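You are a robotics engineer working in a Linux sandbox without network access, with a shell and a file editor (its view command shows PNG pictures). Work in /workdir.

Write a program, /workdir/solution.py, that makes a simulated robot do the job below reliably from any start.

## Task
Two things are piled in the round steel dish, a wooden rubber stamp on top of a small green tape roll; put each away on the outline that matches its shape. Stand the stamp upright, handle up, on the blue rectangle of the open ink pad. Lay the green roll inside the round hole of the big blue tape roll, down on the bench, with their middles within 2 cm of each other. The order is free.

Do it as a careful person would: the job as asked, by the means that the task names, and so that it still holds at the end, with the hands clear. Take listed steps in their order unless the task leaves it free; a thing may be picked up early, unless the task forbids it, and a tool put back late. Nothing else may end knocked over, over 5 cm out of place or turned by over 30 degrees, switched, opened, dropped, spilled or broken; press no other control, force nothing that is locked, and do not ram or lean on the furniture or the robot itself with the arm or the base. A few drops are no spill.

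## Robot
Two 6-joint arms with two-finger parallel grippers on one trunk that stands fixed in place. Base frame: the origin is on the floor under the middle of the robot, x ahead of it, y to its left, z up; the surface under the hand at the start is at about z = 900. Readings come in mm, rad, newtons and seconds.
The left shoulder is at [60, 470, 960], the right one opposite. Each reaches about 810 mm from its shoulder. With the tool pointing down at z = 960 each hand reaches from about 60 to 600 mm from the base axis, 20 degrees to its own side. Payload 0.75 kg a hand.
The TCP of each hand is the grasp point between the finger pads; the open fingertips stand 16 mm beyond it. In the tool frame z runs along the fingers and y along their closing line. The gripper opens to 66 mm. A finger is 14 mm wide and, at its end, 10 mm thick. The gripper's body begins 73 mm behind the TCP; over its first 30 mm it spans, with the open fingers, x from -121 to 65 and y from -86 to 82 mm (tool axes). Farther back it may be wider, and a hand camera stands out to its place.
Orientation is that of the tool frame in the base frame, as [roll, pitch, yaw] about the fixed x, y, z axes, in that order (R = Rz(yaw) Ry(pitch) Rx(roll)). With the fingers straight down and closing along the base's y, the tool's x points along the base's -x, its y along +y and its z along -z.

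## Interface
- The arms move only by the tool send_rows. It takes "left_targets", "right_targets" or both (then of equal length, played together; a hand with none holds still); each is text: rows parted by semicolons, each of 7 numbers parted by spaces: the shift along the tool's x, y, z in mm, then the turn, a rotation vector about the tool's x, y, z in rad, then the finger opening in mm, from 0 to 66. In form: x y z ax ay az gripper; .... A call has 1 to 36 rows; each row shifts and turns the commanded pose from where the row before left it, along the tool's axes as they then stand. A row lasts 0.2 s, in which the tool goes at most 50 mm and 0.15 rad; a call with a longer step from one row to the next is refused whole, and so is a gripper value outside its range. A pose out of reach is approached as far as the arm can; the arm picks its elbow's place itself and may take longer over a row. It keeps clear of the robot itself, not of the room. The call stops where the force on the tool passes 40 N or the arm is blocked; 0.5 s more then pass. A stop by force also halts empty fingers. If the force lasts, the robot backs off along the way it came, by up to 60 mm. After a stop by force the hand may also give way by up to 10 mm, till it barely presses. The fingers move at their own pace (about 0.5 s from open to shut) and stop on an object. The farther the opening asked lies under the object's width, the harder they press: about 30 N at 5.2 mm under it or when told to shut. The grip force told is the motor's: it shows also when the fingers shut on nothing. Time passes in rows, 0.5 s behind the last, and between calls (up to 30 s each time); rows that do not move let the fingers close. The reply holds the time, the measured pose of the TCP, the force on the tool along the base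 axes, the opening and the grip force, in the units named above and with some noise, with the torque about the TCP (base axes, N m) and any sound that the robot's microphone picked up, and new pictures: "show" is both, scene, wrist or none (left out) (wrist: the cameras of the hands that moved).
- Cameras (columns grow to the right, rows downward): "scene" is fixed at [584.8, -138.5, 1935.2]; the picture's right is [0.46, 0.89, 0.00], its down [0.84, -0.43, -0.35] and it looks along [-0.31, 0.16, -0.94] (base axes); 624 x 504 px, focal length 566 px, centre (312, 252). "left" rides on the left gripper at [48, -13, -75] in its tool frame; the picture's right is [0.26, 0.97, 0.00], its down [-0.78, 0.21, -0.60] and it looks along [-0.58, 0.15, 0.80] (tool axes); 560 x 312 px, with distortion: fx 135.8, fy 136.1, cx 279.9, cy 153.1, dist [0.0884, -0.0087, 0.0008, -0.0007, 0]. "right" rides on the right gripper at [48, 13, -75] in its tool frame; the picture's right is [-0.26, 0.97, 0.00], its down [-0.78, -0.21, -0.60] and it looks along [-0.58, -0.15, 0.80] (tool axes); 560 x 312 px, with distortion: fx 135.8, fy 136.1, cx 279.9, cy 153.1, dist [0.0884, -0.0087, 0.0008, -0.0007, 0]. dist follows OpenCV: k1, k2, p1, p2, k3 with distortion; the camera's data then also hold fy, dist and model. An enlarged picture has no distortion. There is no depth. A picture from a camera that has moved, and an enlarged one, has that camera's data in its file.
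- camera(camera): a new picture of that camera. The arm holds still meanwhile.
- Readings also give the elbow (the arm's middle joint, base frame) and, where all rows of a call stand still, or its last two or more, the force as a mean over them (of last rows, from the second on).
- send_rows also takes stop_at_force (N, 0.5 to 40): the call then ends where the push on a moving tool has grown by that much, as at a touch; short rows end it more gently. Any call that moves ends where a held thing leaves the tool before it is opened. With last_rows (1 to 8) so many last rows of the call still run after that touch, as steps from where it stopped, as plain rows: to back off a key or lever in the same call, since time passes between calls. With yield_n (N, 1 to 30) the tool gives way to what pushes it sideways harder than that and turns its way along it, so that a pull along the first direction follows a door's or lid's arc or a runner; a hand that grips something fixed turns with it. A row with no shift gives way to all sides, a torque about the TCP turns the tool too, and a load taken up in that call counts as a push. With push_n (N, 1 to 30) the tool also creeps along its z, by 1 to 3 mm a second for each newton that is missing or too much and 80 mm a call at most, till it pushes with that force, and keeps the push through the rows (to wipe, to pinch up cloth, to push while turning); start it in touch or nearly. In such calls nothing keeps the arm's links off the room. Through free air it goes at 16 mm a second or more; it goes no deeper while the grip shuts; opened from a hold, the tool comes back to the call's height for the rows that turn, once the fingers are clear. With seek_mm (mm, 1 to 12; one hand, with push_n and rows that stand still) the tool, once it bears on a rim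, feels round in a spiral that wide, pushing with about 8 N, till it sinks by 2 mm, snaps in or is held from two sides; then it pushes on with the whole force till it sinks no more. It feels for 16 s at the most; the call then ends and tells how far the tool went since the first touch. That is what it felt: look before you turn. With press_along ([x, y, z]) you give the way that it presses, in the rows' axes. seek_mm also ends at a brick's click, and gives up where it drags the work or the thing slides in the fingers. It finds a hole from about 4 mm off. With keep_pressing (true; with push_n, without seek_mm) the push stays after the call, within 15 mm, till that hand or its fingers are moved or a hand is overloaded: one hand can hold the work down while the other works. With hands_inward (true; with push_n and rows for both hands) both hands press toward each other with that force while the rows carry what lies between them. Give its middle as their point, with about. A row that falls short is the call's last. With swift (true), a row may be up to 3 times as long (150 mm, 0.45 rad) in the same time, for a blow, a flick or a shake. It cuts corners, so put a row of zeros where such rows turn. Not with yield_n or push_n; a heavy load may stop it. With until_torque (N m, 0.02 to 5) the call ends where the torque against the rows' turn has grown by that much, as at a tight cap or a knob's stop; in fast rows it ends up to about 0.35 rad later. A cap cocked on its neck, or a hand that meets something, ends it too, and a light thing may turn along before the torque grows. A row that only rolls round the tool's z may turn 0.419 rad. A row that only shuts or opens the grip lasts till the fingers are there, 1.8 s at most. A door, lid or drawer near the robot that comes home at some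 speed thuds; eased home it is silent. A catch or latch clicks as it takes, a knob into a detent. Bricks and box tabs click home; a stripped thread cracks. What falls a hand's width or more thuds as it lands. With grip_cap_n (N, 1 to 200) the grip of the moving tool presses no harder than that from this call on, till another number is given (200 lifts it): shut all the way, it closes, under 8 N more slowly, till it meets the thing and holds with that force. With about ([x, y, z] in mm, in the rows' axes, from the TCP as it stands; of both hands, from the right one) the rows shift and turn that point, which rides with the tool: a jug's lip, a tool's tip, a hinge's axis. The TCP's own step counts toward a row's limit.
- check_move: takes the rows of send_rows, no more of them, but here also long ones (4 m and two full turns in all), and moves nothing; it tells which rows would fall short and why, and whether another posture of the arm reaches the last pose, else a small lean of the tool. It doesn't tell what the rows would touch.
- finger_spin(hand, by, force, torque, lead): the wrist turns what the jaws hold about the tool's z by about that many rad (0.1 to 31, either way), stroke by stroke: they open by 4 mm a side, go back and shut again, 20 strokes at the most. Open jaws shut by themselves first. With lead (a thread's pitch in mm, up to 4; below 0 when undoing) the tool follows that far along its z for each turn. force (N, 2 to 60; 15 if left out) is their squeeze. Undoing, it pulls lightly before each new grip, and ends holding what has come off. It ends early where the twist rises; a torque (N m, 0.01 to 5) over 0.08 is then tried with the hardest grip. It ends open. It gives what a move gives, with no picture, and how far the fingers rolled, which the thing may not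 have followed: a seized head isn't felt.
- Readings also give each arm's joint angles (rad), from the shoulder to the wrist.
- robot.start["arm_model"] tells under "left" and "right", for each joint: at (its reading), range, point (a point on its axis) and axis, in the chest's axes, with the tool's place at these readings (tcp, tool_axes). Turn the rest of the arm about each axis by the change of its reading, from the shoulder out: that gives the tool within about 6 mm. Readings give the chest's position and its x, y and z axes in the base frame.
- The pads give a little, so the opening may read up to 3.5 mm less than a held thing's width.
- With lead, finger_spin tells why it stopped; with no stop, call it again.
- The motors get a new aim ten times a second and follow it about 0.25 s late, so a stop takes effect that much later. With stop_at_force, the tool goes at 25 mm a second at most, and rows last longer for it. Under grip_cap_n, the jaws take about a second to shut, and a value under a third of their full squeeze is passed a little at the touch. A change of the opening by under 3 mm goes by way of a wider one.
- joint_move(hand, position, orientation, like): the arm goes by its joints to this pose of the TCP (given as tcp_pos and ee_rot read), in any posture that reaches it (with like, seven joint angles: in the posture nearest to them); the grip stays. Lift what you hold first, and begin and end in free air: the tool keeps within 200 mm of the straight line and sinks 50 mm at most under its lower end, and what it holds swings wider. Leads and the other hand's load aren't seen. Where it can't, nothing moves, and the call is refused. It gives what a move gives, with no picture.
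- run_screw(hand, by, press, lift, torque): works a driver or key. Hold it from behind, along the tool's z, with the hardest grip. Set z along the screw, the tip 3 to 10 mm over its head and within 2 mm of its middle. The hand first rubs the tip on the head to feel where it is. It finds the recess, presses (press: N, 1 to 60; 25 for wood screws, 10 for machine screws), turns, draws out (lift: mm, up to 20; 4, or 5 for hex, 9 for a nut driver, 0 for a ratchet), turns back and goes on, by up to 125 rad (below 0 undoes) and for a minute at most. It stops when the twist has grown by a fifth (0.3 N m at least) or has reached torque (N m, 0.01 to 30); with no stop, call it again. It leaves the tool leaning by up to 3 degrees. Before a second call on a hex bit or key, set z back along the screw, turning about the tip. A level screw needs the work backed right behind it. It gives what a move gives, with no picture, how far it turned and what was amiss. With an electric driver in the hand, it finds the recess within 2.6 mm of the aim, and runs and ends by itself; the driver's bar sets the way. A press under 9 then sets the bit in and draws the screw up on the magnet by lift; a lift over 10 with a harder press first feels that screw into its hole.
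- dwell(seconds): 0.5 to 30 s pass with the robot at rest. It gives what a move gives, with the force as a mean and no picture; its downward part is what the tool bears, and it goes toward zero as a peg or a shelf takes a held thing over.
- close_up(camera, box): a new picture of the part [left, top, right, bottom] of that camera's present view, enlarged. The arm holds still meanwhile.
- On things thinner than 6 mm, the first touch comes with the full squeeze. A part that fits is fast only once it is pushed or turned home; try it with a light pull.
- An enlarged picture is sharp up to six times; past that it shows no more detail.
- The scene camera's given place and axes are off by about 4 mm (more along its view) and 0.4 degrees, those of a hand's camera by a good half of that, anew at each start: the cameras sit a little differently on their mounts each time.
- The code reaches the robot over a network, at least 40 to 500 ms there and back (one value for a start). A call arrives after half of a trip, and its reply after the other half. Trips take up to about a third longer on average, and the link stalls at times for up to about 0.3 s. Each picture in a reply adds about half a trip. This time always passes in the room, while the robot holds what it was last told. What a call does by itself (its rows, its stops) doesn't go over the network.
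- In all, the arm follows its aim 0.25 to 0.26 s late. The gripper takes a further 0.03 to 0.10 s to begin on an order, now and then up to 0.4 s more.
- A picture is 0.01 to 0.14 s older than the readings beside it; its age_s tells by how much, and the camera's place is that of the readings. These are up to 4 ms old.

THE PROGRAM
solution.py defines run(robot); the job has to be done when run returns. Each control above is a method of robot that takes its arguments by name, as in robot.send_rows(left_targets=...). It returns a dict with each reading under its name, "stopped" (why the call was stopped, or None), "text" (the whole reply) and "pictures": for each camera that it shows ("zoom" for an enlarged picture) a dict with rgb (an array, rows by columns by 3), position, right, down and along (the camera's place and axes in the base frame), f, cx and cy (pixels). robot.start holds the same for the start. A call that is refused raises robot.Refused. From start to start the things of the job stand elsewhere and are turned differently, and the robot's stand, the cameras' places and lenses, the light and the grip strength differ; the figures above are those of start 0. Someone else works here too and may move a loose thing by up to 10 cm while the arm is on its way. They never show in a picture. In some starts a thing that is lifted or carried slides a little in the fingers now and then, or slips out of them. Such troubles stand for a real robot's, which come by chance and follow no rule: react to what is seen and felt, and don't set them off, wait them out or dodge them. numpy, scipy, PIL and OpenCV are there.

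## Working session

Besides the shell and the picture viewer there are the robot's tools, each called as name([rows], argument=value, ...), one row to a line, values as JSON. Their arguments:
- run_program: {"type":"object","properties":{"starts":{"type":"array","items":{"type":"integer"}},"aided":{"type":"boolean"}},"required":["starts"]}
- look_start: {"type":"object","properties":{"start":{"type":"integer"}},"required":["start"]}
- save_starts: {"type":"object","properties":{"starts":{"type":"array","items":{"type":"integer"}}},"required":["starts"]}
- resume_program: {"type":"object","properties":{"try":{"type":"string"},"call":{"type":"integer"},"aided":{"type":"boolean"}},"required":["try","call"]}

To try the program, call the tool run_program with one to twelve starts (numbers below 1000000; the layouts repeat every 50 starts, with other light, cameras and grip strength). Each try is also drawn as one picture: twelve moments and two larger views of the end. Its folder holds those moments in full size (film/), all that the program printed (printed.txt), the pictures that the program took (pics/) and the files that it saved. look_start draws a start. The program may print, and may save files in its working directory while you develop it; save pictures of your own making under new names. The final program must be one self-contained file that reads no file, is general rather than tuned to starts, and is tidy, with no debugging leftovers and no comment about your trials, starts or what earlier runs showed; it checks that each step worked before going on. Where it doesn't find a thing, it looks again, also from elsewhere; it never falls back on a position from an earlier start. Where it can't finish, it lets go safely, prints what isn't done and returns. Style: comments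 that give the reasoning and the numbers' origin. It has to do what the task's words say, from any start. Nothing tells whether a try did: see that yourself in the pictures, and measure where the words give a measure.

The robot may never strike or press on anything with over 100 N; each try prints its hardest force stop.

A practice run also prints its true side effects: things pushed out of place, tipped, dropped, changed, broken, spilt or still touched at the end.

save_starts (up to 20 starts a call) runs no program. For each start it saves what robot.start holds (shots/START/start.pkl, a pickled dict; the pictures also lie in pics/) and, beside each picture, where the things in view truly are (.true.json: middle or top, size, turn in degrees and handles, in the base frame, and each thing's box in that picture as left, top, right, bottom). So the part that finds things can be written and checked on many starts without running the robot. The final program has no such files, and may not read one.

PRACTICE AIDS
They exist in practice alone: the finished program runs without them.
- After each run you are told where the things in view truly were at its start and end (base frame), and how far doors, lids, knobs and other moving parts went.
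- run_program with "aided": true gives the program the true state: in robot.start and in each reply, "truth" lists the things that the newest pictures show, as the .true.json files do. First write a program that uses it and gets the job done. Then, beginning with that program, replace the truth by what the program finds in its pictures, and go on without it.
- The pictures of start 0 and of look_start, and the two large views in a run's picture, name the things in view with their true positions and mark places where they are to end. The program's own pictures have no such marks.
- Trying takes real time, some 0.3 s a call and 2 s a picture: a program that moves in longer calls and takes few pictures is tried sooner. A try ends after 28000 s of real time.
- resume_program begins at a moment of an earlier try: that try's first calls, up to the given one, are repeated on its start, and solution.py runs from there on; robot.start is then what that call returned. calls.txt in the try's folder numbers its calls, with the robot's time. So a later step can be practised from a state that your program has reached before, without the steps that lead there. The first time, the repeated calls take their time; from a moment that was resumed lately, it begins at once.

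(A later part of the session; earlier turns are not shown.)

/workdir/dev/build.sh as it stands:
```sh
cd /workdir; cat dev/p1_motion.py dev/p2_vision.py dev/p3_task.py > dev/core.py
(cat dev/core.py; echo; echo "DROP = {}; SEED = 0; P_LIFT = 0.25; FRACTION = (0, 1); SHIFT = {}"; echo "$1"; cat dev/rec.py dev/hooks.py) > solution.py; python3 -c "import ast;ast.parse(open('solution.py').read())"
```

run_program(starts=[35,31,39,14,21], aided=true)

```text
start 35: the program ran to its end; ended at 309 s after 188 calls; force stops 0; side effects: none; picture: runs/020_start35/film.png
truly, at the start (base frame, mm): rubber stamp middle [388.0, -50.0, 965.0], turned -90.0 degrees; ink pad top [390.0, -282.0, 914.0], turned 101.0 degrees; insulating tape middle [388.0, -50.0, 916.0], turned -90.0 degrees; white front bench middle [590.0, 135.0, 885.0], turned -90.0 degrees; masking tape middle [274.0, 222.0, 912.0], turned -90.0 degrees; steel sample dish middle [388.0, -50.0, 925.0], turned -90.0 degrees; ink pad middle [354.0, -289.0, 908.0], turned 101.0 degrees; cup lid middle [560.0, -305.0, 1004.0], turned -85.0 degrees; plastic cup middle [560.0, -305.0, 953.0], turned -85.0 degrees; plastic cup middle [555.0, -400.0, 953.0], turned -65.0 degrees; plastic cup middle [613.0, 170.0, 953.0], turned -105.0 degrees; green belt on key middle [712.0, -150.0, 952.0], slid to -0.0 (shut 0.0, open 3.0); red belt off key middle [712.0, -200.0, 952.0], slid to -0.0 (shut 0.0, open 3.0)
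truly, at the end (base frame, mm): rubber stamp middle [390.0, -288.0, 953.0], turned -83.0 degrees; insulating tape middle [277.0, 221.0, 909.0], turned -77.0 degrees; white front bench middle [590.0, 135.0, 885.0], turned -90.0 degrees; ink pad middle [355.0, -293.0, 908.0], turned 97.0 degrees; masking tape middle [274.0, 222.0, 912.0], turned -90.0 degrees; plastic cup middle [555.0, -400.0, 953.0], turned -65.0 degrees; cup lid middle [560.0, -305.0, 1004.0], turned -85.0 degrees; plastic cup middle [560.0, -305.0, 953.0], turned -85.0 degrees; green test key middle [630.0, 350.0, 947.0], slid to -0.0 (shut 0.0, open 3.0)
truly, parts that move: green belt on key slides from 0 (shut) to 3 (open) mm: -0 at the start, -0 to -0 on the way, -0 at the end; red belt off key slides from 0 (shut) to 3 (open) mm: -0 at the start, -0 to -0 on the way, -0 at the end; green test key slides from 0 (shut) to 3 (open) mm: -0 at the start, -0 to -0 on the way, -0 at the end; yellow reset key slides from 0 (shut) to 3 (open) mm: -0 at the start, -0 to -0 on the way, -0 at the end; blue find part key slides from 0 (shut) to 3 (open) mm: -0 at the start, -0 to -0 on the way, -0 at the end; black forward key slides from 0 (shut) to 3 (open) mm: -0 at the start, -0 to -0 on the way, -0 at the end; white back key slides from 0 (shut) to 3 (open) mm: -0 at the start, -0 to -0 on the way, -0 at the end; feed handwheel turns from 0 (shut) to 360 (open) degrees: -0 at the start, -0 to -0 on the way, -0 at the end
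Setback: what was held is no longer in the fingers.
Done: the stamp stands on the ink pad and the green roll lies in the blue roll.

start 31: the program ran to its end; ended at 209 s after 144 calls; force stops 0; side effects: none; picture: runs/020_start31/film.png
truly, at the start (base frame, mm): rubber stamp middle [437.0, -50.0, 965.0], turned -90.0 degrees; ink pad top [413.0, -394.0, 914.0], turned 51.0 degrees; insulating tape middle [437.0, -50.0, 916.0], turned -90.0 degrees; white front bench middle [590.0, 135.0, 885.0], turned -90.0 degrees; steel sample dish middle [437.0, -50.0, 925.0], turned -90.0 degrees; masking tape middle [539.0, 222.0, 912.0], turned -90.0 degrees; cup lid middle [560.0, -305.0, 1004.0], turned -85.0 degrees; ink pad middle [385.0, -371.0, 908.0], turned 51.0 degrees; plastic cup middle [560.0, -305.0, 953.0], turned -85.0 degrees; plastic cup middle [662.0, 170.0, 953.0], turned -105.0 degrees
truly, at the end (base frame, mm): rubber stamp middle [414.0, -393.0, 953.0], turned -128.0 degrees; ink pad top [413.0, -394.0, 914.0], turned 51.0 degrees; insulating tape middle [536.0, 224.0, 909.0], turned -35.0 degrees; white front bench middle [590.0, 135.0, 885.0], turned -90.0 degrees; ink pad middle [385.0, -371.0, 908.0], turned 51.0 degrees; plastic cup middle [555.0, -400.0, 953.0], turned -65.0 degrees; cup lid middle [562.0, -307.0, 1004.0], turned -81.0 degrees; plastic cup middle [562.0, -307.0, 953.0], turned -81.0 degrees; kitchen scale tare button middle [544.0, 675.0, 919.0], slid to -0.0 (shut 0.0, open 2.0); masking tape middle [539.0, 222.0, 912.0], turned -90.0 degrees; green test key middle [630.0, 350.0, 947.0], slid to -0.0 (shut 0.0, open 3.0)
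truly, parts that move: kitchen scale tare button slides from 0 (shut) to 2 (open) mm: -0 at the start, -0 to -0 on the way, -0 at the end; green test key slides from 0 (shut) to 3 (open) mm: -0 at the start, -0 to -0 on the way, -0 at the end; top drawer slides from 0 (shut) to 360 (open) mm: 0 at the start, 0 to 0 on the way, 0 at the end; yellow reset key slides from 0 (shut) to 3 (open) mm: -0 at the start, -0 to -0 on the way, -0 at the end; blue find part key slides from 0 (shut) to 3 (open) mm: -0 at the start, -0 to -0 on the way, -0 at the end; green belt on key slides from 0 (shut) to 3 (open) mm: -0 at the start, -0 to -0 on the way, -0 at the end; black forward key slides from 0 (shut) to 3 (open) mm: -0 at the start, -0 to -0 on the way, -0 at the end; red belt off key slides from 0 (shut) to 3 (open) mm: -0 at the start, -0 to -0 on the way, -0 at the end
Setback: what was held is no longer in the fingers.
Done: the stamp stands on the ink pad and the green roll lies in the blue roll.

start 39: the program ran to its end; ended at 134 s after 89 calls; force stops 0; side effects: none; picture: runs/020_start39/film.png
truly, at the start (base frame, mm): rubber stamp middle [426.0, 0.0, 965.0], turned -90.0 degrees; ink pad top [460.0, -232.0, 914.0], turned 31.0 degrees; insulating tape middle [426.0, 0.0, 916.0], turned -90.0 degrees; white front bench middle [690.0, 185.0, 885.0], turned -90.0 degrees; masking tape middle [385.0, 238.0, 912.0], turned -90.0 degrees; steel sample dish middle [426.0, 0.0, 925.0], turned -90.0 degrees; ink pad middle [441.0, -201.0, 908.0], turned 31.0 degrees; cup lid middle [660.0, -255.0, 1004.0], turned -85.0 degrees; plastic cup middle [651.0, 220.0, 953.0], turned -105.0 degrees
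truly, at the end (base frame, mm): rubber stamp middle [461.0, -231.0, 953.0], turned -149.0 degrees; insulating tape middle [387.0, 238.0, 909.0], turned -88.0 degrees; white front bench middle [690.0, 185.0, 885.0], turned -90.0 degrees; masking tape middle [385.0, 238.0, 912.0], turned -90.0 degrees; ink pad middle [441.0, -201.0, 908.0], turned 31.0 degrees
truly, parts that move: yellow reset key slides from 0 (shut) to 3 (open) mm: -0 at the start, -0 to -0 on the way, -0 at the end; blue find part key slides from 0 (shut) to 3 (open) mm: -0 at the start, -0 to -0 on the way, -0 at the end; green belt on key slides from 0 (shut) to 3 (open) mm: -0 at the start, -0 to -0 on the way, -0 at the end; black forward key slides from 0 (shut) to 3 (open) mm: -0 at the start, -0 to -0 on the way, -0 at the end; red belt off key slides from 0 (shut) to 3 (open) mm: -0 at the start, -0 to -0 on the way, -0 at the end; white back key slides from 0 (shut) to 3 (open) mm: -0 at the start, -0 to -0 on the way, -0 at the end; feed handwheel turns from 0 (shut) to 360 (open) degrees: -0 at the start, -0 to -0 on the way, -0 at the end; red emergency stop button slides from 0 (shut) to 6 (open) mm: 0 at the start, 0 to 0 on the way, 0 at the end
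Setback: what was held is no longer in the fingers.
Done: the stamp stands on the ink pad and the green roll lies in the blue roll.

start 14: the program ran to its end; ended at 324 s after 174 calls; force stops 0; side effects: none; picture: runs/020_start14/film.png
truly, at the start (base frame, mm): rubber stamp middle [417.0, 50.0, 965.0], turned -90.0 degrees; ink pad top [393.0, -127.0, 914.0], turned 176.0 degrees; insulating tape middle [417.0, 50.0, 916.0], turned -90.0 degrees; white front bench middle [590.0, 235.0, 885.0], turned -90.0 degrees; masking tape middle [281.0, 261.0, 912.0], turned -90.0 degrees; ink pad middle [391.0, -163.0, 908.0], turned 176.0 degrees; steel sample dish middle [417.0, 50.0, 925.0], turned -90.0 degrees; cup lid middle [560.0, -205.0, 1004.0], turned -85.0 degrees; plastic cup middle [560.0, -205.0, 953.0], turned -85.0 degrees; plastic cup middle [555.0, -300.0, 953.0], turned -65.0 degrees; plastic cup middle [642.0, 270.0, 953.0], turned -105.0 degrees
truly, at the end (base frame, mm): rubber stamp middle [394.0, -126.0, 953.0], turned -3.0 degrees; ink pad top [393.0, -127.0, 914.0], turned 176.0 degrees; insulating tape middle [283.0, 259.0, 909.0], turned -91.0 degrees; white front bench middle [590.0, 235.0, 885.0], turned -90.0 degrees; masking tape middle [281.0, 261.0, 912.0], turned -90.0 degrees; plastic cup middle [555.0, -300.0, 953.0], turned -65.0 degrees; ink pad middle [391.0, -163.0, 908.0], turned 176.0 degrees; cup lid middle [560.0, -205.0, 1004.0], turned -85.0 degrees; plastic cup middle [560.0, -205.0, 953.0], turned -85.0 degrees
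truly, parts that move: green test key slides from 0 (shut) to 3 (open) mm: -0 at the start, -0 to -0 on the way, -0 at the end; yellow reset key slides from 0 (shut) to 3 (open) mm: -0 at the start, -0 to -0 on the way, -0 at the end; blue find part key slides from 0 (shut) to 3 (open) mm: -0 at the start, -0 to -0 on the way, -0 at the end; green belt on key slides from 0 (shut) to 3 (open) mm: -0 at the start, -0 to -0 on the way, -0 at the end; black forward key slides from 0 (shut) to 3 (open) mm: -0 at the start, -0 to -0 on the way, -0 at the end; red belt off key slides from 0 (shut) to 3 (open) mm: -0 at the start, -0 to -0 on the way, -0 at the end; white back key slides from 0 (shut) to 3 (open) mm: -0 at the start, -0 to -0 on the way, -0 at the end; feed handwheel turns from 0 (shut) to 360 (open) degrees: -0 at the start, -0 to -0 on the way, -0 at the end
Setback: what was held is no longer in the fingers.
Setback: the left arm fell short: stopped in row 11 (left hand): the held thing left the tool; the commanded pose is now the measured one.
Done: the stamp stands on the ink pad and the green roll lies in the blue roll.

start 21: the program ran to its end; ended at 248 s after 160 calls; force stops 0; side effects: none; picture: runs/020_start21/film.png
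truly, at the start (base frame, mm): rubber stamp middle [410.0, -51.0, 965.0], turned -90.0 degrees; ink pad top [468.0, -253.0, 914.0], turned 48.0 degrees; insulating tape middle [410.0, -51.0, 916.0], turned -90.0 degrees; white front bench middle [640.0, 185.0, 885.0], turned -90.0 degrees; steel sample dish middle [410.0, -51.0, 925.0], turned -90.0 degrees; masking tape middle [388.0, 270.0, 912.0], turned -90.0 degrees; ink pad middle [441.0, -229.0, 908.0], turned 48.0 degrees; cup lid middle [610.0, -255.0, 1004.0], turned -85.0 degrees; plastic cup middle [610.0, -255.0, 953.0], turned -85.0 degrees; plastic cup middle [635.0, 169.0, 953.0], turned -105.0 degrees
truly, at the end (base frame, mm): rubber stamp middle [464.0, -251.0, 953.0], turned -132.0 degrees; insulating tape middle [392.0, 274.0, 909.0], turned -75.0 degrees; white front bench middle [640.0, 185.0, 885.0], turned -90.0 degrees; masking tape middle [392.0, 273.0, 912.0], turned -90.0 degrees; ink pad middle [439.0, -225.0, 908.0], turned 48.0 degrees; plastic cup middle [605.0, -350.0, 953.0], turned -65.0 degrees; cup lid middle [610.0, -255.0, 1004.0], turned -85.0 degrees
truly, parts that move: green belt on key slides from 0 (shut) to 3 (open) mm: -0 at the start, -0 to -0 on the way, -0 at the end; yellow reset key slides from 0 (shut) to 3 (open) mm: -0 at the start, -0 to -0 on the way, -0 at the end; red belt off key slides from 0 (shut) to 3 (open) mm: -0 at the start, -0 to -0 on the way, -0 at the end; blue find part key slides from 0 (shut) to 3 (open) mm: -0 at the start, -0 to -0 on the way, -0 at the end; black forward key slides from 0 (shut) to 3 (open) mm: -0 at the start, -0 to -0 on the way, -0 at the end; feed handwheel turns from 0 (shut) to 360 (open) degrees: -0 at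 the start, -0 to -0 on the way, -0 at the end; red emergency stop button slides from 0 (shut) to 6 (open) mm: 0 at the start, 0 to 0 on the way, 0 at the end; right cabinet door turns from 0 (shut) to 110 (open) degrees: 0 at the start, 0 to 0 on the way, 0 at the end
Setback: what was held is no longer in the fingers.
Done: the stamp stands on the ink pad and the green roll lies in the blue roll.
```

```bash
cd /workdir; for s in 14 31 35 21; do echo "== $s"; dev/s 020_start$s | awk '/DROP/{f=1} f' | grep -v "locate" | head -36 | cut -c1-84; done; grep -B14 -A2 "held thing left" runs/020_start14/dev.txt | cut -c1-150 | head -24
```

```text
== 14
 ** DROP stamp call 1 row 13 of 20
 T sample dish [418, 52, 925] -91 0
 T stamp [345, -16, 916] -127 89
 T tape [417, 51, 916] -91 0
 !! place what was held is no longer in the fingers
plan right h9 lean 15 toward 44 nose 44 -> [420. -305. 900.] lying
plan right h63 lean 30 toward -18 nose 162 -> [420. -305. 900.] upright
 T stamp [302, 16, 916] -127 89
plan left h63 lean 25 toward -29 nose 151 -> [290. -55. 900.] upright
 T stamp [293, 22, 916] -127 89
plan left h63 lean 25 toward -40 nose 140 -> [290. -55. 900.] upright
creep -1.5
 T stamp [277, 45, 916] -136 89
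 !! attempt the left arm fell short: stopped in row 11 (left hand): the held thing l
plan left h63 lean 25 toward -40 nose 140 -> [290. -45. 900.] upright
creep -0.8
 T stamp [290, -51, 939] -41 2
creep -2.2
 T stamp [291, -50, 939] -41 0
plan right h63 lean 5 toward 62 nose 62 -> [396.5 -110.9 912.3] ink pad
creep 0.9
 T stamp [394, -126, 953] -3 0
creep -0
plan left h9 lean 17 toward -48 nose -48 -> [282.7 275.8 901.4] blue roll
creep 0.9
 T tape [283, 259, 910] -91 1
creep 0.2
== 31
 ** DROP stamp call 1 row 16 of 24
 T stamp [349, -302, 919] -138 98
 !! place what was held is no longer in the fingers
plan right h63 lean 25 toward -53 nose 127 -> [380. -185. 900.] upright
creep 0.5
 T stamp [375, -185, 939] -148 1
creep -0.8
 T stamp [375, -186, 939] -148 0
plan right h63 lean 5 toward 43 nose 43 -> [408.9 -386.4 913.3] ink pad
creep -0.1
 T stamp [414, -393, 953] -128 0
creep 0.6
 T stamp [414, -393, 953] -128 0
plan left h9 lean 31 toward -54 nose -54 -> [530.1 230.8 901.4] blue roll
 T sample dish [436, -51, 925] -92 0
 T tape [436, -51, 916] -92 0
creep -1.7
 T sample dish [435, -51, 925] -89 0
 T tape [540, 218, 910] -37 2
creep 0.1
== 35
 ** DROP stamp call 1 row 8 of 19
 T sample dish [388, -46, 925] -94 0
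 T stamp [330, -125, 922] -170 108
 T tape [388, -48, 916] -92 0
 !! place what was held is no longer in the fingers
plan right h63 lean 40 toward 8 nose -172 -> [420. -430. 900.] upright
creep 0.2
 T stamp [412, -427, 939] -105 0
creep -5.5
 T stamp [413, -427, 939] -105 0
plan right h63 lean 5 toward 6 nose 6 -> [396.8 -290.6 913. ] ink pad
creep 1.1
 T stamp [389, -288, 953] -83 1
creep 2.5
 T stamp [390, -288, 953] -83 0
plan left h9 lean 23 toward -57 nose -57 -> [282.9 221.6 901.5] blue roll
creep -0
 T tape [276, 221, 910] -88 1
creep -0.4
== 21
 ** DROP stamp call 1 row 10 of 18
 T stamp [381, -164, 917] -130 94
 !! place what was held is no longer in the fingers
plan right h63 lean 10 toward 129 nose 129 -> [345. -305. 900.] lying
creep -3.2
 T stamp [345, -310, 917] -125 89
creep 4.9
 T stamp [344, -310, 916] -124 89
plan right h63 lean 25 toward -36 nose 144 -> [335. -135. 900.] upright
creep -0.3
 T stamp [342, -142, 941] -137 4
creep 14.4
 T stamp [341, -142, 939] -137 0
plan right h63 lean 5 toward 50 nose 50 -> [465.1 -246.4 914.8] ink pad
creep 0.1
 T stamp [464, -252, 953] -132 1
creep 3.7
 T stamp [464, -251, 953] -132 0
plan left h9 lean 25 toward -56 nose -56 -> [387. 274.7 903. ] blue roll
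creep 0.4
 T tape [391, 269, 910] -86 2
creep -1.4
#57 l t 136.3 rows 2 p [244.8, 73.2, 1012.5] F [  3 -15   2] w 66.0 0.0 
   > search wrist stamp [332   4 914]:0.80/91 [292  27 911]:0.25/0 [325 -11 939]:0.23/55 [310  59 913]:0.09/28
   > follow stamp p [332.6   4.  914.2] yaw -127 tip 91.1 ax 143 E [-1.7 -1.6 -0.5] s 0.80
#58 l t 139.7 rows 2 p [260.2, 62.1, 964.4] F [-1 -1  5] w 66.0 0.2 
   > follow stamp p [333.5  -0.  914.5] yaw -127 tip 92.4 ax 143 E [-3.4 -2.1 -1. ] s 0.86
#59 l t 140.9 rows 1 p [261.7, 62.4, 963.0] F [ 0 -1  4] w 55.9 0.1 
#60 l t 142.3 rows 3 p [275.4, 45.3, 935.8] F [-6 12  0] w 55.9 0.0 
#61 l t 143.3 rows 1 p [277.5, 44.3, 925.2] F [ 0 -1  7] w 55.9 0.0 
#62 l t 144.2 rows 1 p [280.2, 41.0, 922.6] F [-6 11  0] w 55.9 0.0 
#63 l t 145.4 rows 1 p [281.1, 39.6, 920.4] F [-2  4  3] w 55.9 0.0 
#64 l t 146.4 rows 1 p [281.6, 39.7, 917.7] F [-2 -2 11] w 55.9 0.4 
   > creep -1.5
#65 l t 147.6 rows 1 p [286.6, 43.2, 917.5] F [ 0  1 12] w 29.9 29.7 
      TRUE rubber stamp [299.0, 23.0, 916.0] -134.0 89
#66 l t 150.5 rows 11 p [287.6, 44.0, 1022.1] F [ 2 -5  5] w 0.0 22.8 stopped in row 11 (left hand): the held thing left the tool; the commanded pose 
      TRUE rubber stamp [277.0, 45.0, 916.0] -136.0 89
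   !! attempt the left arm fell short: stopped in row 11 (left hand): the held thing left the tool; the commanded pose is now the measured one
#67 l t 152.3 rows 4 p [274.1, 55.8, 1058.6] F [ 1 -2 -7] w 0.0 22.4 
#68 l t 153.2 rows 1 p [273.3, 55.9, 1069.5] F [ 1 -2 -7] w 0.0 21.7 
```

```bash
cd /workdir; sh dev/build.sh "DROP={'stamp':1,'green':1}; SEED=5; P_LIFT=.3; FRACTION=(0.2,1)"
```

```text
(no output)
```

run_program(starts=[65,62,75,73,53], aided=true)

```text
start 65: the program ran to its end; ended at 292 s after 183 calls; force stops 0; side effects: sample dish was pushed out of place; picture: runs/021_start65/film.png
truly, at the start (base frame, mm): rubber stamp middle [412.0, 50.0, 965.0], turned -90.0 degrees; ink pad top [385.0, -162.0, 914.0], turned 163.0 degrees; insulating tape middle [412.0, 50.0, 916.0], turned -90.0 degrees; white front bench middle [590.0, 235.0, 885.0], turned -90.0 degrees; ink pad middle [375.0, -197.0, 908.0], turned 163.0 degrees; steel sample dish middle [412.0, 50.0, 925.0], turned -90.0 degrees; cup lid middle [560.0, -205.0, 1004.0], turned -85.0 degrees; masking tape middle [504.0, 373.0, 912.0], turned -90.0 degrees; plastic cup middle [560.0, -205.0, 953.0], turned -85.0 degrees; plastic cup middle [555.0, -300.0, 953.0], turned -65.0 degrees; plastic cup middle [637.0, 270.0, 953.0], turned -105.0 degrees
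truly, at the end (base frame, mm): 
truly, parts that move: green test key slides from 0 (shut) to 3 (open) mm: -0 at the start, -0 to -0 on the way, -0 at the end; yellow reset key slides from 0 (shut) to 3 (open) mm: -0 at the start, -0 to -0 on the way, -0 at the end; green belt on key slides from 0 (shut) to 3 (open) mm: -0 at the start, -0 to -0 on the way, -0 at the end; blue find part key slides from 0 (shut) to 3 (open) mm: -0 at the start, -0 to -0 on the way, -0 at the end; red belt off key slides from 0 (shut) to 3 (open) mm: -0 at the start, -0 to -0 on the way, -0 at the end; black forward key slides from 0 (shut) to 3 (open) mm: -0 at the start, -0 to -0 on the way, -0 at the end; white back key slides from 0 (shut) to 3 (open) mm: -0 at the start, -0 to -0 on the way, -0 at the end; feed handwheel turns from 0 (shut) to 360 (open) degrees: -0 at the start, -0 to -0 on the way, -0 at the end
Setback: what was held is no longer in the fingers.
Setback: the green roll does not keep its place.
Setback: the green roll is not where it was seen.
Setback: the green roll does not keep its place.
Setback: the green roll cannot be reached.
Setback: what was held is no longer in the fingers.
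Done: the stamp stands on the ink pad and the green roll lies in the blue roll.

start 62: the program ran to its end; ended at 182 s after 125 calls; force stops 0; side effects: none; picture: runs/021_start62/film.png
truly, at the start (base frame, mm): rubber stamp middle [465.0, -50.0, 965.0], turned -90.0 degrees; ink pad top [507.0, -294.0, 914.0], turned 172.0 degrees; insulating tape middle [465.0, -50.0, 916.0], turned -90.0 degrees; white front bench middle [740.0, 135.0, 885.0], turned -90.0 degrees; steel sample dish middle [465.0, -50.0, 925.0], turned -90.0 degrees; masking tape middle [469.0, 238.0, 912.0], turned -90.0 degrees; ink pad middle [502.0, -330.0, 908.0], turned 172.0 degrees
truly, at the end (base frame, mm): rubber stamp middle [508.0, -296.0, 953.0], turned -8.0 degrees; ink pad top [507.0, -294.0, 914.0], turned 172.0 degrees; insulating tape middle [474.0, 235.0, 909.0], turned -87.0 degrees; white front bench middle [740.0, 135.0, 885.0], turned -90.0 degrees; ink pad middle [502.0, -330.0, 908.0], turned 172.0 degrees; masking tape middle [469.0, 238.0, 912.0], turned -90.0 degrees
truly, parts that move: yellow reset key slides from 0 (shut) to 3 (open) mm: -0 at the start, -0 to -0 on the way, -0 at the end; blue find part key slides from 0 (shut) to 3 (open) mm: -0 at the start, -0 to -0 on the way, -0 at the end; green belt on key slides from 0 (shut) to 3 (open) mm: -0 at the start, -0 to -0 on the way, -0 at the end; black forward key slides from 0 (shut) to 3 (open) mm: -0 at the start, -0 to -0 on the way, -0 at the end; red belt off key slides from 0 (shut) to 3 (open) mm: -0 at the start, -0 to -0 on the way, -0 at the end; white back key slides from 0 (shut) to 3 (open) mm: -0 at the start, -0 to -0 on the way, -0 at the end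; feed handwheel turns from 0 (shut) to 360 (open) degrees: -0 at the start, -0 to -0 on the way, -0 at the end; red emergency stop button slides from 0 (shut) to 6 (open) mm: 0 at the start, 0 to 0 on the way, 0 at the end
Setback: what was held is no longer in the fingers.
Setback: what was held is no longer in the fingers.
Done: the stamp stands on the ink pad and the green roll lies in the blue roll.

start 75: the program ran to its end; ended at 295 s after 186 calls; force stops 0; side effects: none; picture: runs/021_start75/film.png
truly, at the start (base frame, mm): rubber stamp middle [410.0, 21.0, 965.0], turned -90.0 degrees; ink pad top [476.0, -243.0, 914.0], turned 79.0 degrees; insulating tape middle [410.0, 21.0, 916.0], turned -90.0 degrees; white front bench middle [640.0, 235.0, 885.0], turned -90.0 degrees; steel sample dish middle [410.0, 21.0, 925.0], turned -90.0 degrees; masking tape middle [504.0, 254.0, 912.0], turned -90.0 degrees; ink pad middle [440.0, -236.0, 908.0], turned 79.0 degrees; cup lid middle [610.0, -205.0, 1004.0], turned -85.0 degrees; plastic cup middle [635.0, 241.0, 953.0], turned -105.0 degrees; plastic cup middle [610.0, -205.0, 953.0], turned -85.0 degrees; plastic cup middle [605.0, -300.0, 953.0], turned -65.0 degrees
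truly, at the end (base frame, mm): rubber stamp middle [478.0, -240.0, 953.0], turned -101.0 degrees; ink pad top [476.0, -243.0, 914.0], turned 79.0 degrees; insulating tape middle [508.0, 253.0, 909.0], turned -87.0 degrees; white front bench middle [640.0, 235.0, 885.0], turned -90.0 degrees; ink pad middle [440.0, -236.0, 908.0], turned 79.0 degrees; masking tape middle [504.0, 255.0, 912.0], turned -91.0 degrees; plastic cup middle [605.0, -300.0, 953.0], turned -65.0 degrees
truly, parts that move: green belt on key slides from 0 (shut) to 3 (open) mm: -0 at the start, -0 to -0 on the way, -0 at the end; yellow reset key slides from 0 (shut) to 3 (open) mm: -0 at the start, -0 to -0 on the way, -0 at the end; red belt off key slides from 0 (shut) to 3 (open) mm: -0 at the start, -0 to -0 on the way, -0 at the end; blue find part key slides from 0 (shut) to 3 (open) mm: -0 at the start, -0 to -0 on the way, -0 at the end; black forward key slides from 0 (shut) to 3 (open) mm: -0 at the start, -0 to -0 on the way, -0 at the end; feed handwheel turns from 0 (shut) to 360 (open) degrees: -0 at the start, -0 to -0 on the way, -0 at the end; red emergency stop button slides from 0 (shut) to 6 (open) mm: 0 at the start, 0 to 0 on the way, 0 at the end; white back key slides from 0 (shut) to 3 (open) mm: -0 at the start, -0 to -0 on the way, -0 at the end
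Setback: what was held is no longer in the fingers.
Setback: what was held is no longer in the fingers.
Done: the stamp stands on the ink pad and the green roll lies in the blue roll.

start 73: the program ran to its end; ended at 263 s after 183 calls; force stops 0; side effects: none; picture: runs/021_start73/film.png
truly, at the start (base frame, mm): rubber stamp middle [419.0, 50.0, 965.0], turned -90.0 degrees; ink pad top [408.0, -236.0, 914.0], turned 129.0 degrees; insulating tape middle [419.0, 50.0, 916.0], turned -90.0 degrees; white front bench middle [590.0, 235.0, 885.0], turned -90.0 degrees; steel sample dish middle [419.0, 50.0, 925.0], turned -90.0 degrees; ink pad middle [380.0, -259.0, 908.0], turned 129.0 degrees; masking tape middle [520.0, 310.0, 912.0], turned -90.0 degrees; plastic cup middle [555.0, -300.0, 953.0], turned -65.0 degrees; cup lid middle [560.0, -205.0, 1004.0], turned -85.0 degrees; plastic cup middle [644.0, 270.0, 953.0], turned -105.0 degrees; plastic cup middle [560.0, -205.0, 953.0], turned -85.0 degrees
truly, at the end (base frame, mm): rubber stamp middle [409.0, -235.0, 953.0], turned 130.0 degrees; insulating tape middle [523.0, 311.0, 909.0], turned -81.0 degrees; white front bench middle [590.0, 235.0, 885.0], turned -90.0 degrees; ink pad middle [380.0, -259.0, 908.0], turned 129.0 degrees; masking tape middle [520.0, 310.0, 912.0], turned -90.0 degrees; plastic cup middle [555.0, -300.0, 953.0], turned -65.0 degrees; cup lid middle [560.0, -205.0, 1004.0], turned -85.0 degrees; green test key middle [630.0, 450.0, 947.0], slid to -0.0 (shut 0.0, open 3.0)
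truly, parts that move: green test key slides from 0 (shut) to 3 (open) mm: -0 at the start, -0 to -0 on the way, -0 at the end; yellow reset key slides from 0 (shut) to 3 (open) mm: -0 at the start, -0 to -0 on the way, -0 at the end; green belt on key slides from 0 (shut) to 3 (open) mm: -0 at the start, -0 to -0 on the way, -0 at the end; blue find part key slides from 0 (shut) to 3 (open) mm: -0 at the start, -0 to -0 on the way, -0 at the end; red belt off key slides from 0 (shut) to 3 (open) mm: -0 at the start, -0 to -0 on the way, -0 at the end; black forward key slides from 0 (shut) to 3 (open) mm: -0 at the start, -0 to -0 on the way, -0 at the end; white back key slides from 0 (shut) to 3 (open) mm: -0 at the start, -0 to -0 on the way, -0 at the end; red main switch turns from -90 (shut) to 0 (open) degrees: 0 at the start, 0 to 0 on the way, 0 at the end
Setback: what was held is no longer in the fingers.
Setback: the stamp cannot be set down as it sits in the fingers.
Setback: what was held is no longer in the fingers.
Done: the stamp stands on the ink pad and the green roll lies in the blue roll.

start 53: the program ran to its end; ended at 158 s after 115 calls; force stops 0; side effects: none; picture: runs/021_start53/film.png
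truly, at the start (base frame, mm): rubber stamp middle [410.0, -36.0, 965.0], turned -90.0 degrees; ink pad top [399.0, -351.0, 914.0], turned 163.0 degrees; insulating tape middle [410.0, -36.0, 916.0], turned -90.0 degrees; white front bench middle [640.0, 185.0, 885.0], turned -90.0 degrees; masking tape middle [338.0, 313.0, 912.0], turned -90.0 degrees; steel sample dish middle [410.0, -36.0, 925.0], turned -90.0 degrees; ink pad middle [388.0, -386.0, 908.0], turned 163.0 degrees; cup lid middle [610.0, -255.0, 1004.0], turned -85.0 degrees; plastic cup middle [610.0, -255.0, 953.0], turned -85.0 degrees; plastic cup middle [605.0, -350.0, 953.0], turned -65.0 degrees; green test key middle [680.0, 400.0, 947.0], slid to -0.0 (shut 0.0, open 3.0)
truly, at the end (base frame, mm): rubber stamp middle [399.0, -351.0, 953.0], turned -17.0 degrees; ink pad top [399.0, -351.0, 914.0], turned 163.0 degrees; insulating tape middle [341.0, 311.0, 909.0], turned -64.0 degrees; white front bench middle [640.0, 185.0, 885.0], turned -90.0 degrees; masking tape middle [338.0, 313.0, 912.0], turned -90.0 degrees; ink pad middle [388.0, -386.0, 908.0], turned 163.0 degrees; plastic cup middle [605.0, -350.0, 953.0], turned -65.0 degrees; cup lid middle [610.0, -255.0, 1004.0], turned -85.0 degrees
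truly, parts that move: green test key slides from 0 (shut) to 3 (open) mm: -0 at the start, -0 to -0 on the way, -0 at the end; blue find part key slides from 0 (shut) to 3 (open) mm: -0 at the start, -0 to -0 on the way, -0 at the end; black forward key slides from 0 (shut) to 3 (open) mm: -0 at the start, -0 to -0 on the way, -0 at the end; white back key slides from 0 (shut) to 3 (open) mm: -0 at the start, -0 to -0 on the way, -0 at the end; feed handwheel turns from 0 (shut) to 360 (open) degrees: -0 at the start, -0 to -0 on the way, -0 at the end; red emergency stop button slides from 0 (shut) to 6 (open) mm: 0 at the start, 0 to 0 on the way, 0 at the end; red belt off key slides from 0 (shut) to 3 (open) mm: -0 at the start, -0 to -0 on the way, -0 at the end; red main switch turns from -90 (shut) to 0 (open) degrees: 0 at the start, 0 to 0 on the way, 0 at the end
Setback: what was held is no longer in the fingers.
Setback: what was held is no longer in the fingers.
Done: the stamp stands on the ink pad and the green roll lies in the blue roll.
```

```bash
cd /workdir; dev/s 021_start65 "follow green" | head -70 | cut -c1-84; echo; dev/s 021_start73 "see_load" | awk '/DROP/{f=1} f' | head -22
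```

```text
 T sample dish [412, 50, 925] -90 0
 T stamp [412, 50, 965] -90 0
 T tape [412, 50, 916] -90 0
locate stamp p [408.5 38.6 903.1] yaw 90 tip 0.5 ax 53 s 0.95
plan right h63 lean 27 toward 56 nose 56 -> [380.7 -169.1 912.6] ink pad
plan right h63 lean 31 toward 56 nose 56 -> [380.7 -169.1 912.6] ink pad
creep -1
 T stamp [413, 51, 1017] -90 0
 ** DROP stamp call 1 row 8 of 18
 T stamp [396, -137, 955] -50 4
 !! place what was held is no longer in the fingers
locate stamp p [391.9 -140.5 916.3] yaw 128 tip 2.3 ax -99 s 0.95
plan right h63 lean 5 toward 45 nose 45 -> [380.8 -169.3 912.5] ink pad
creep 1.5
 T stamp [385, -161, 953] -17 1
creep -0.7
 T stamp [385, -161, 953] -17 0
locate green roll p [406.4 43.5 908.7] yaw 6 tip 0.5 ax 87 s 0.90
plan left h9 lean 27 toward -41 nose -41 -> [497.7 365.1 898.2] blue roll
follow green roll p [409.3 53.9 896.3] yaw 2 tip 0.1 ax 127 s 0.90
follow green roll p [417.3 61.6 897.8] yaw 4 tip 0.6 ax -164 s 0.77
 T sample dish [430, 46, 937] -88 22
 T tape [433, 47, 928] -88 22
follow green roll p [439. 58. 908.4] yaw 134 tip 15.2 ax -168 s 0.63
 T sample dish [445, 49, 930] -87 8
 T tape [441, 48, 921] -87 8
follow green roll p [441.2 56.6 904.5] yaw -8 tip 0.3 ax -164 s 0.67
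 T sample dish [454, 48, 931] -86 9
 T tape [450, 47, 921] -86 9
follow green roll p [449.2 55.9 903. ] yaw -4 tip 0.1 ax -22 s 0.71
 T sample dish [466, 49, 935] -85 18
 T tape [463, 49, 925] -85 18
follow green roll p [458.2 56.7 903.9] yaw -15 tip 0.4 ax -152 s 0.68
 T sample dish [478, 52, 934] -85 15
 T tape [475, 52, 924] -85 15
follow green roll p [470. 58.8 903.2] yaw -8 tip 0.1 ax -171 s 0.74
 T sample dish [490, 54, 933] -85 14
 T tape [486, 53, 923] -85 14
follow green roll p [481.1 60.9 903.2] yaw -2 tip 0.1 ax 54 s 0.70
 T sample dish [501, 57, 933] -84 14
 T tape [498, 56, 923] -84 14
follow green roll p [492.6 63. 903.8] yaw -1 tip 0 ax -127 s 0.70
 T sample dish [513, 59, 933] -84 14
 T tape [509, 58, 923] -84 14
follow green roll p [503.8 64.9 903.6] yaw -2 tip 0 ax 30 s 0.69
 !! attempt the green roll does not keep its place
 T sample dish [509, 54, 925] -95 0
 T tape [504, 53, 916] -95 0
locate green roll p [497.9 46.6 907.1] yaw 4 tip 0.4 ax 121 s 0.87
plan left h9 lean 27 toward -24 nose -24 -> [497.7 365.1 898.2] blue roll
follow green roll p [464.8 55.2 899.2] yaw 52 tip 17.8 ax 10 s 0.57
plan left h9 lean 25 toward -16 nose -16 -> [497.7 365.1 898.2] blue roll
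 !! attempt the green roll is not where it was seen
locate green roll p [498. 46.5 906.8] yaw 1 tip 0.4 ax 120 s 0.89
plan left h9 lean 27 toward -4 nose -4 -> [497.7 365.1 898.2] blue roll
follow green roll p [462. 48.5 896.4] yaw 54 tip 16.8 ax 24 s 0.58
plan left h9 lean 17 toward -26 nose -26 -> [497.7 365.1 898.2] blue roll
follow green roll p [459.9 49. 898.7] yaw 51 tip 19.2 ax 17 s 0.59
follow green roll p [479.1 51.9 897.5] yaw 28 tip 19.1 ax 22 s 0.62
 T sample dish [517, 56, 934] -89 16
 T tape [514, 57, 924] -89 16
follow green roll p [505. 60.2 902.7] yaw 4 tip 0.1 ax 10 s 0.87
 T sample dish [534, 67, 932] -87 11
 T tape [530, 67, 922] -87 11
follow green roll p [523.1 71.3 903.9] yaw 9 tip 0.3 ax 26 s 0.87
plan left h9 lean 21 toward -31 nose -31 -> [497.7 365.1 898.2] blue roll
 T sample dish [537, 71, 925] -89 0
 T tape [531, 69, 916] -89 0
follow green roll p [504.2 61.1 905.2] yaw 62 tip 15.9 ax 48 s 0.74
follow green roll p [520.3 75. 904. ] yaw 72 tip 10 ax 47 s 0.64

 ** DROP stamp call 1 row 6 of 22
 T stamp [454, -74, 916] -58 89
 !! place what was held is no longer in the fingers
locate stamp p [419.3 -95.2 923.6] yaw 123 tip 94.8 ax 33 s 0.74
plan right h35 lean 15 toward 36 nose 36 -> [310. -120. 900.] lying
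creep -1.2
 T stamp [454, -71, 1039] -51 89
see_load handle [0.5 -0.9 5.5] axis [-55.1 -9.2 12.8]
 T stamp [313, -122, 1039] -144 88
see_load handle [0.5 -0.9 5.5] axis [-55.1 -9.2 12.8]
 T stamp [317, -123, 944] -144 89
see_load handle [0.5 -0.9 5.5] axis [-55.1 -9.2 12.8]
 T stamp [317, -122, 915] -142 89
creep 4.2
 T stamp [318, -121, 916] -142 89
locate stamp p [290.4 -89.2 917.2] yaw 39 tip 89.6 ax -51 s 0.76
plan right h63 lean 20 toward 129 nose -51 -> [425. -85. 900.] upright
creep 0.7
 T stamp [317, -121, 1036] -144 89
see_load handle [-1. -1.2 1.6] axis [-54.1 -8. -17.2]
 T stamp [426, -83, 1021] -118 7
see_load handle [-2.4 -1.1 2.6] axis [-54.3 -8.2 -16.5]
```

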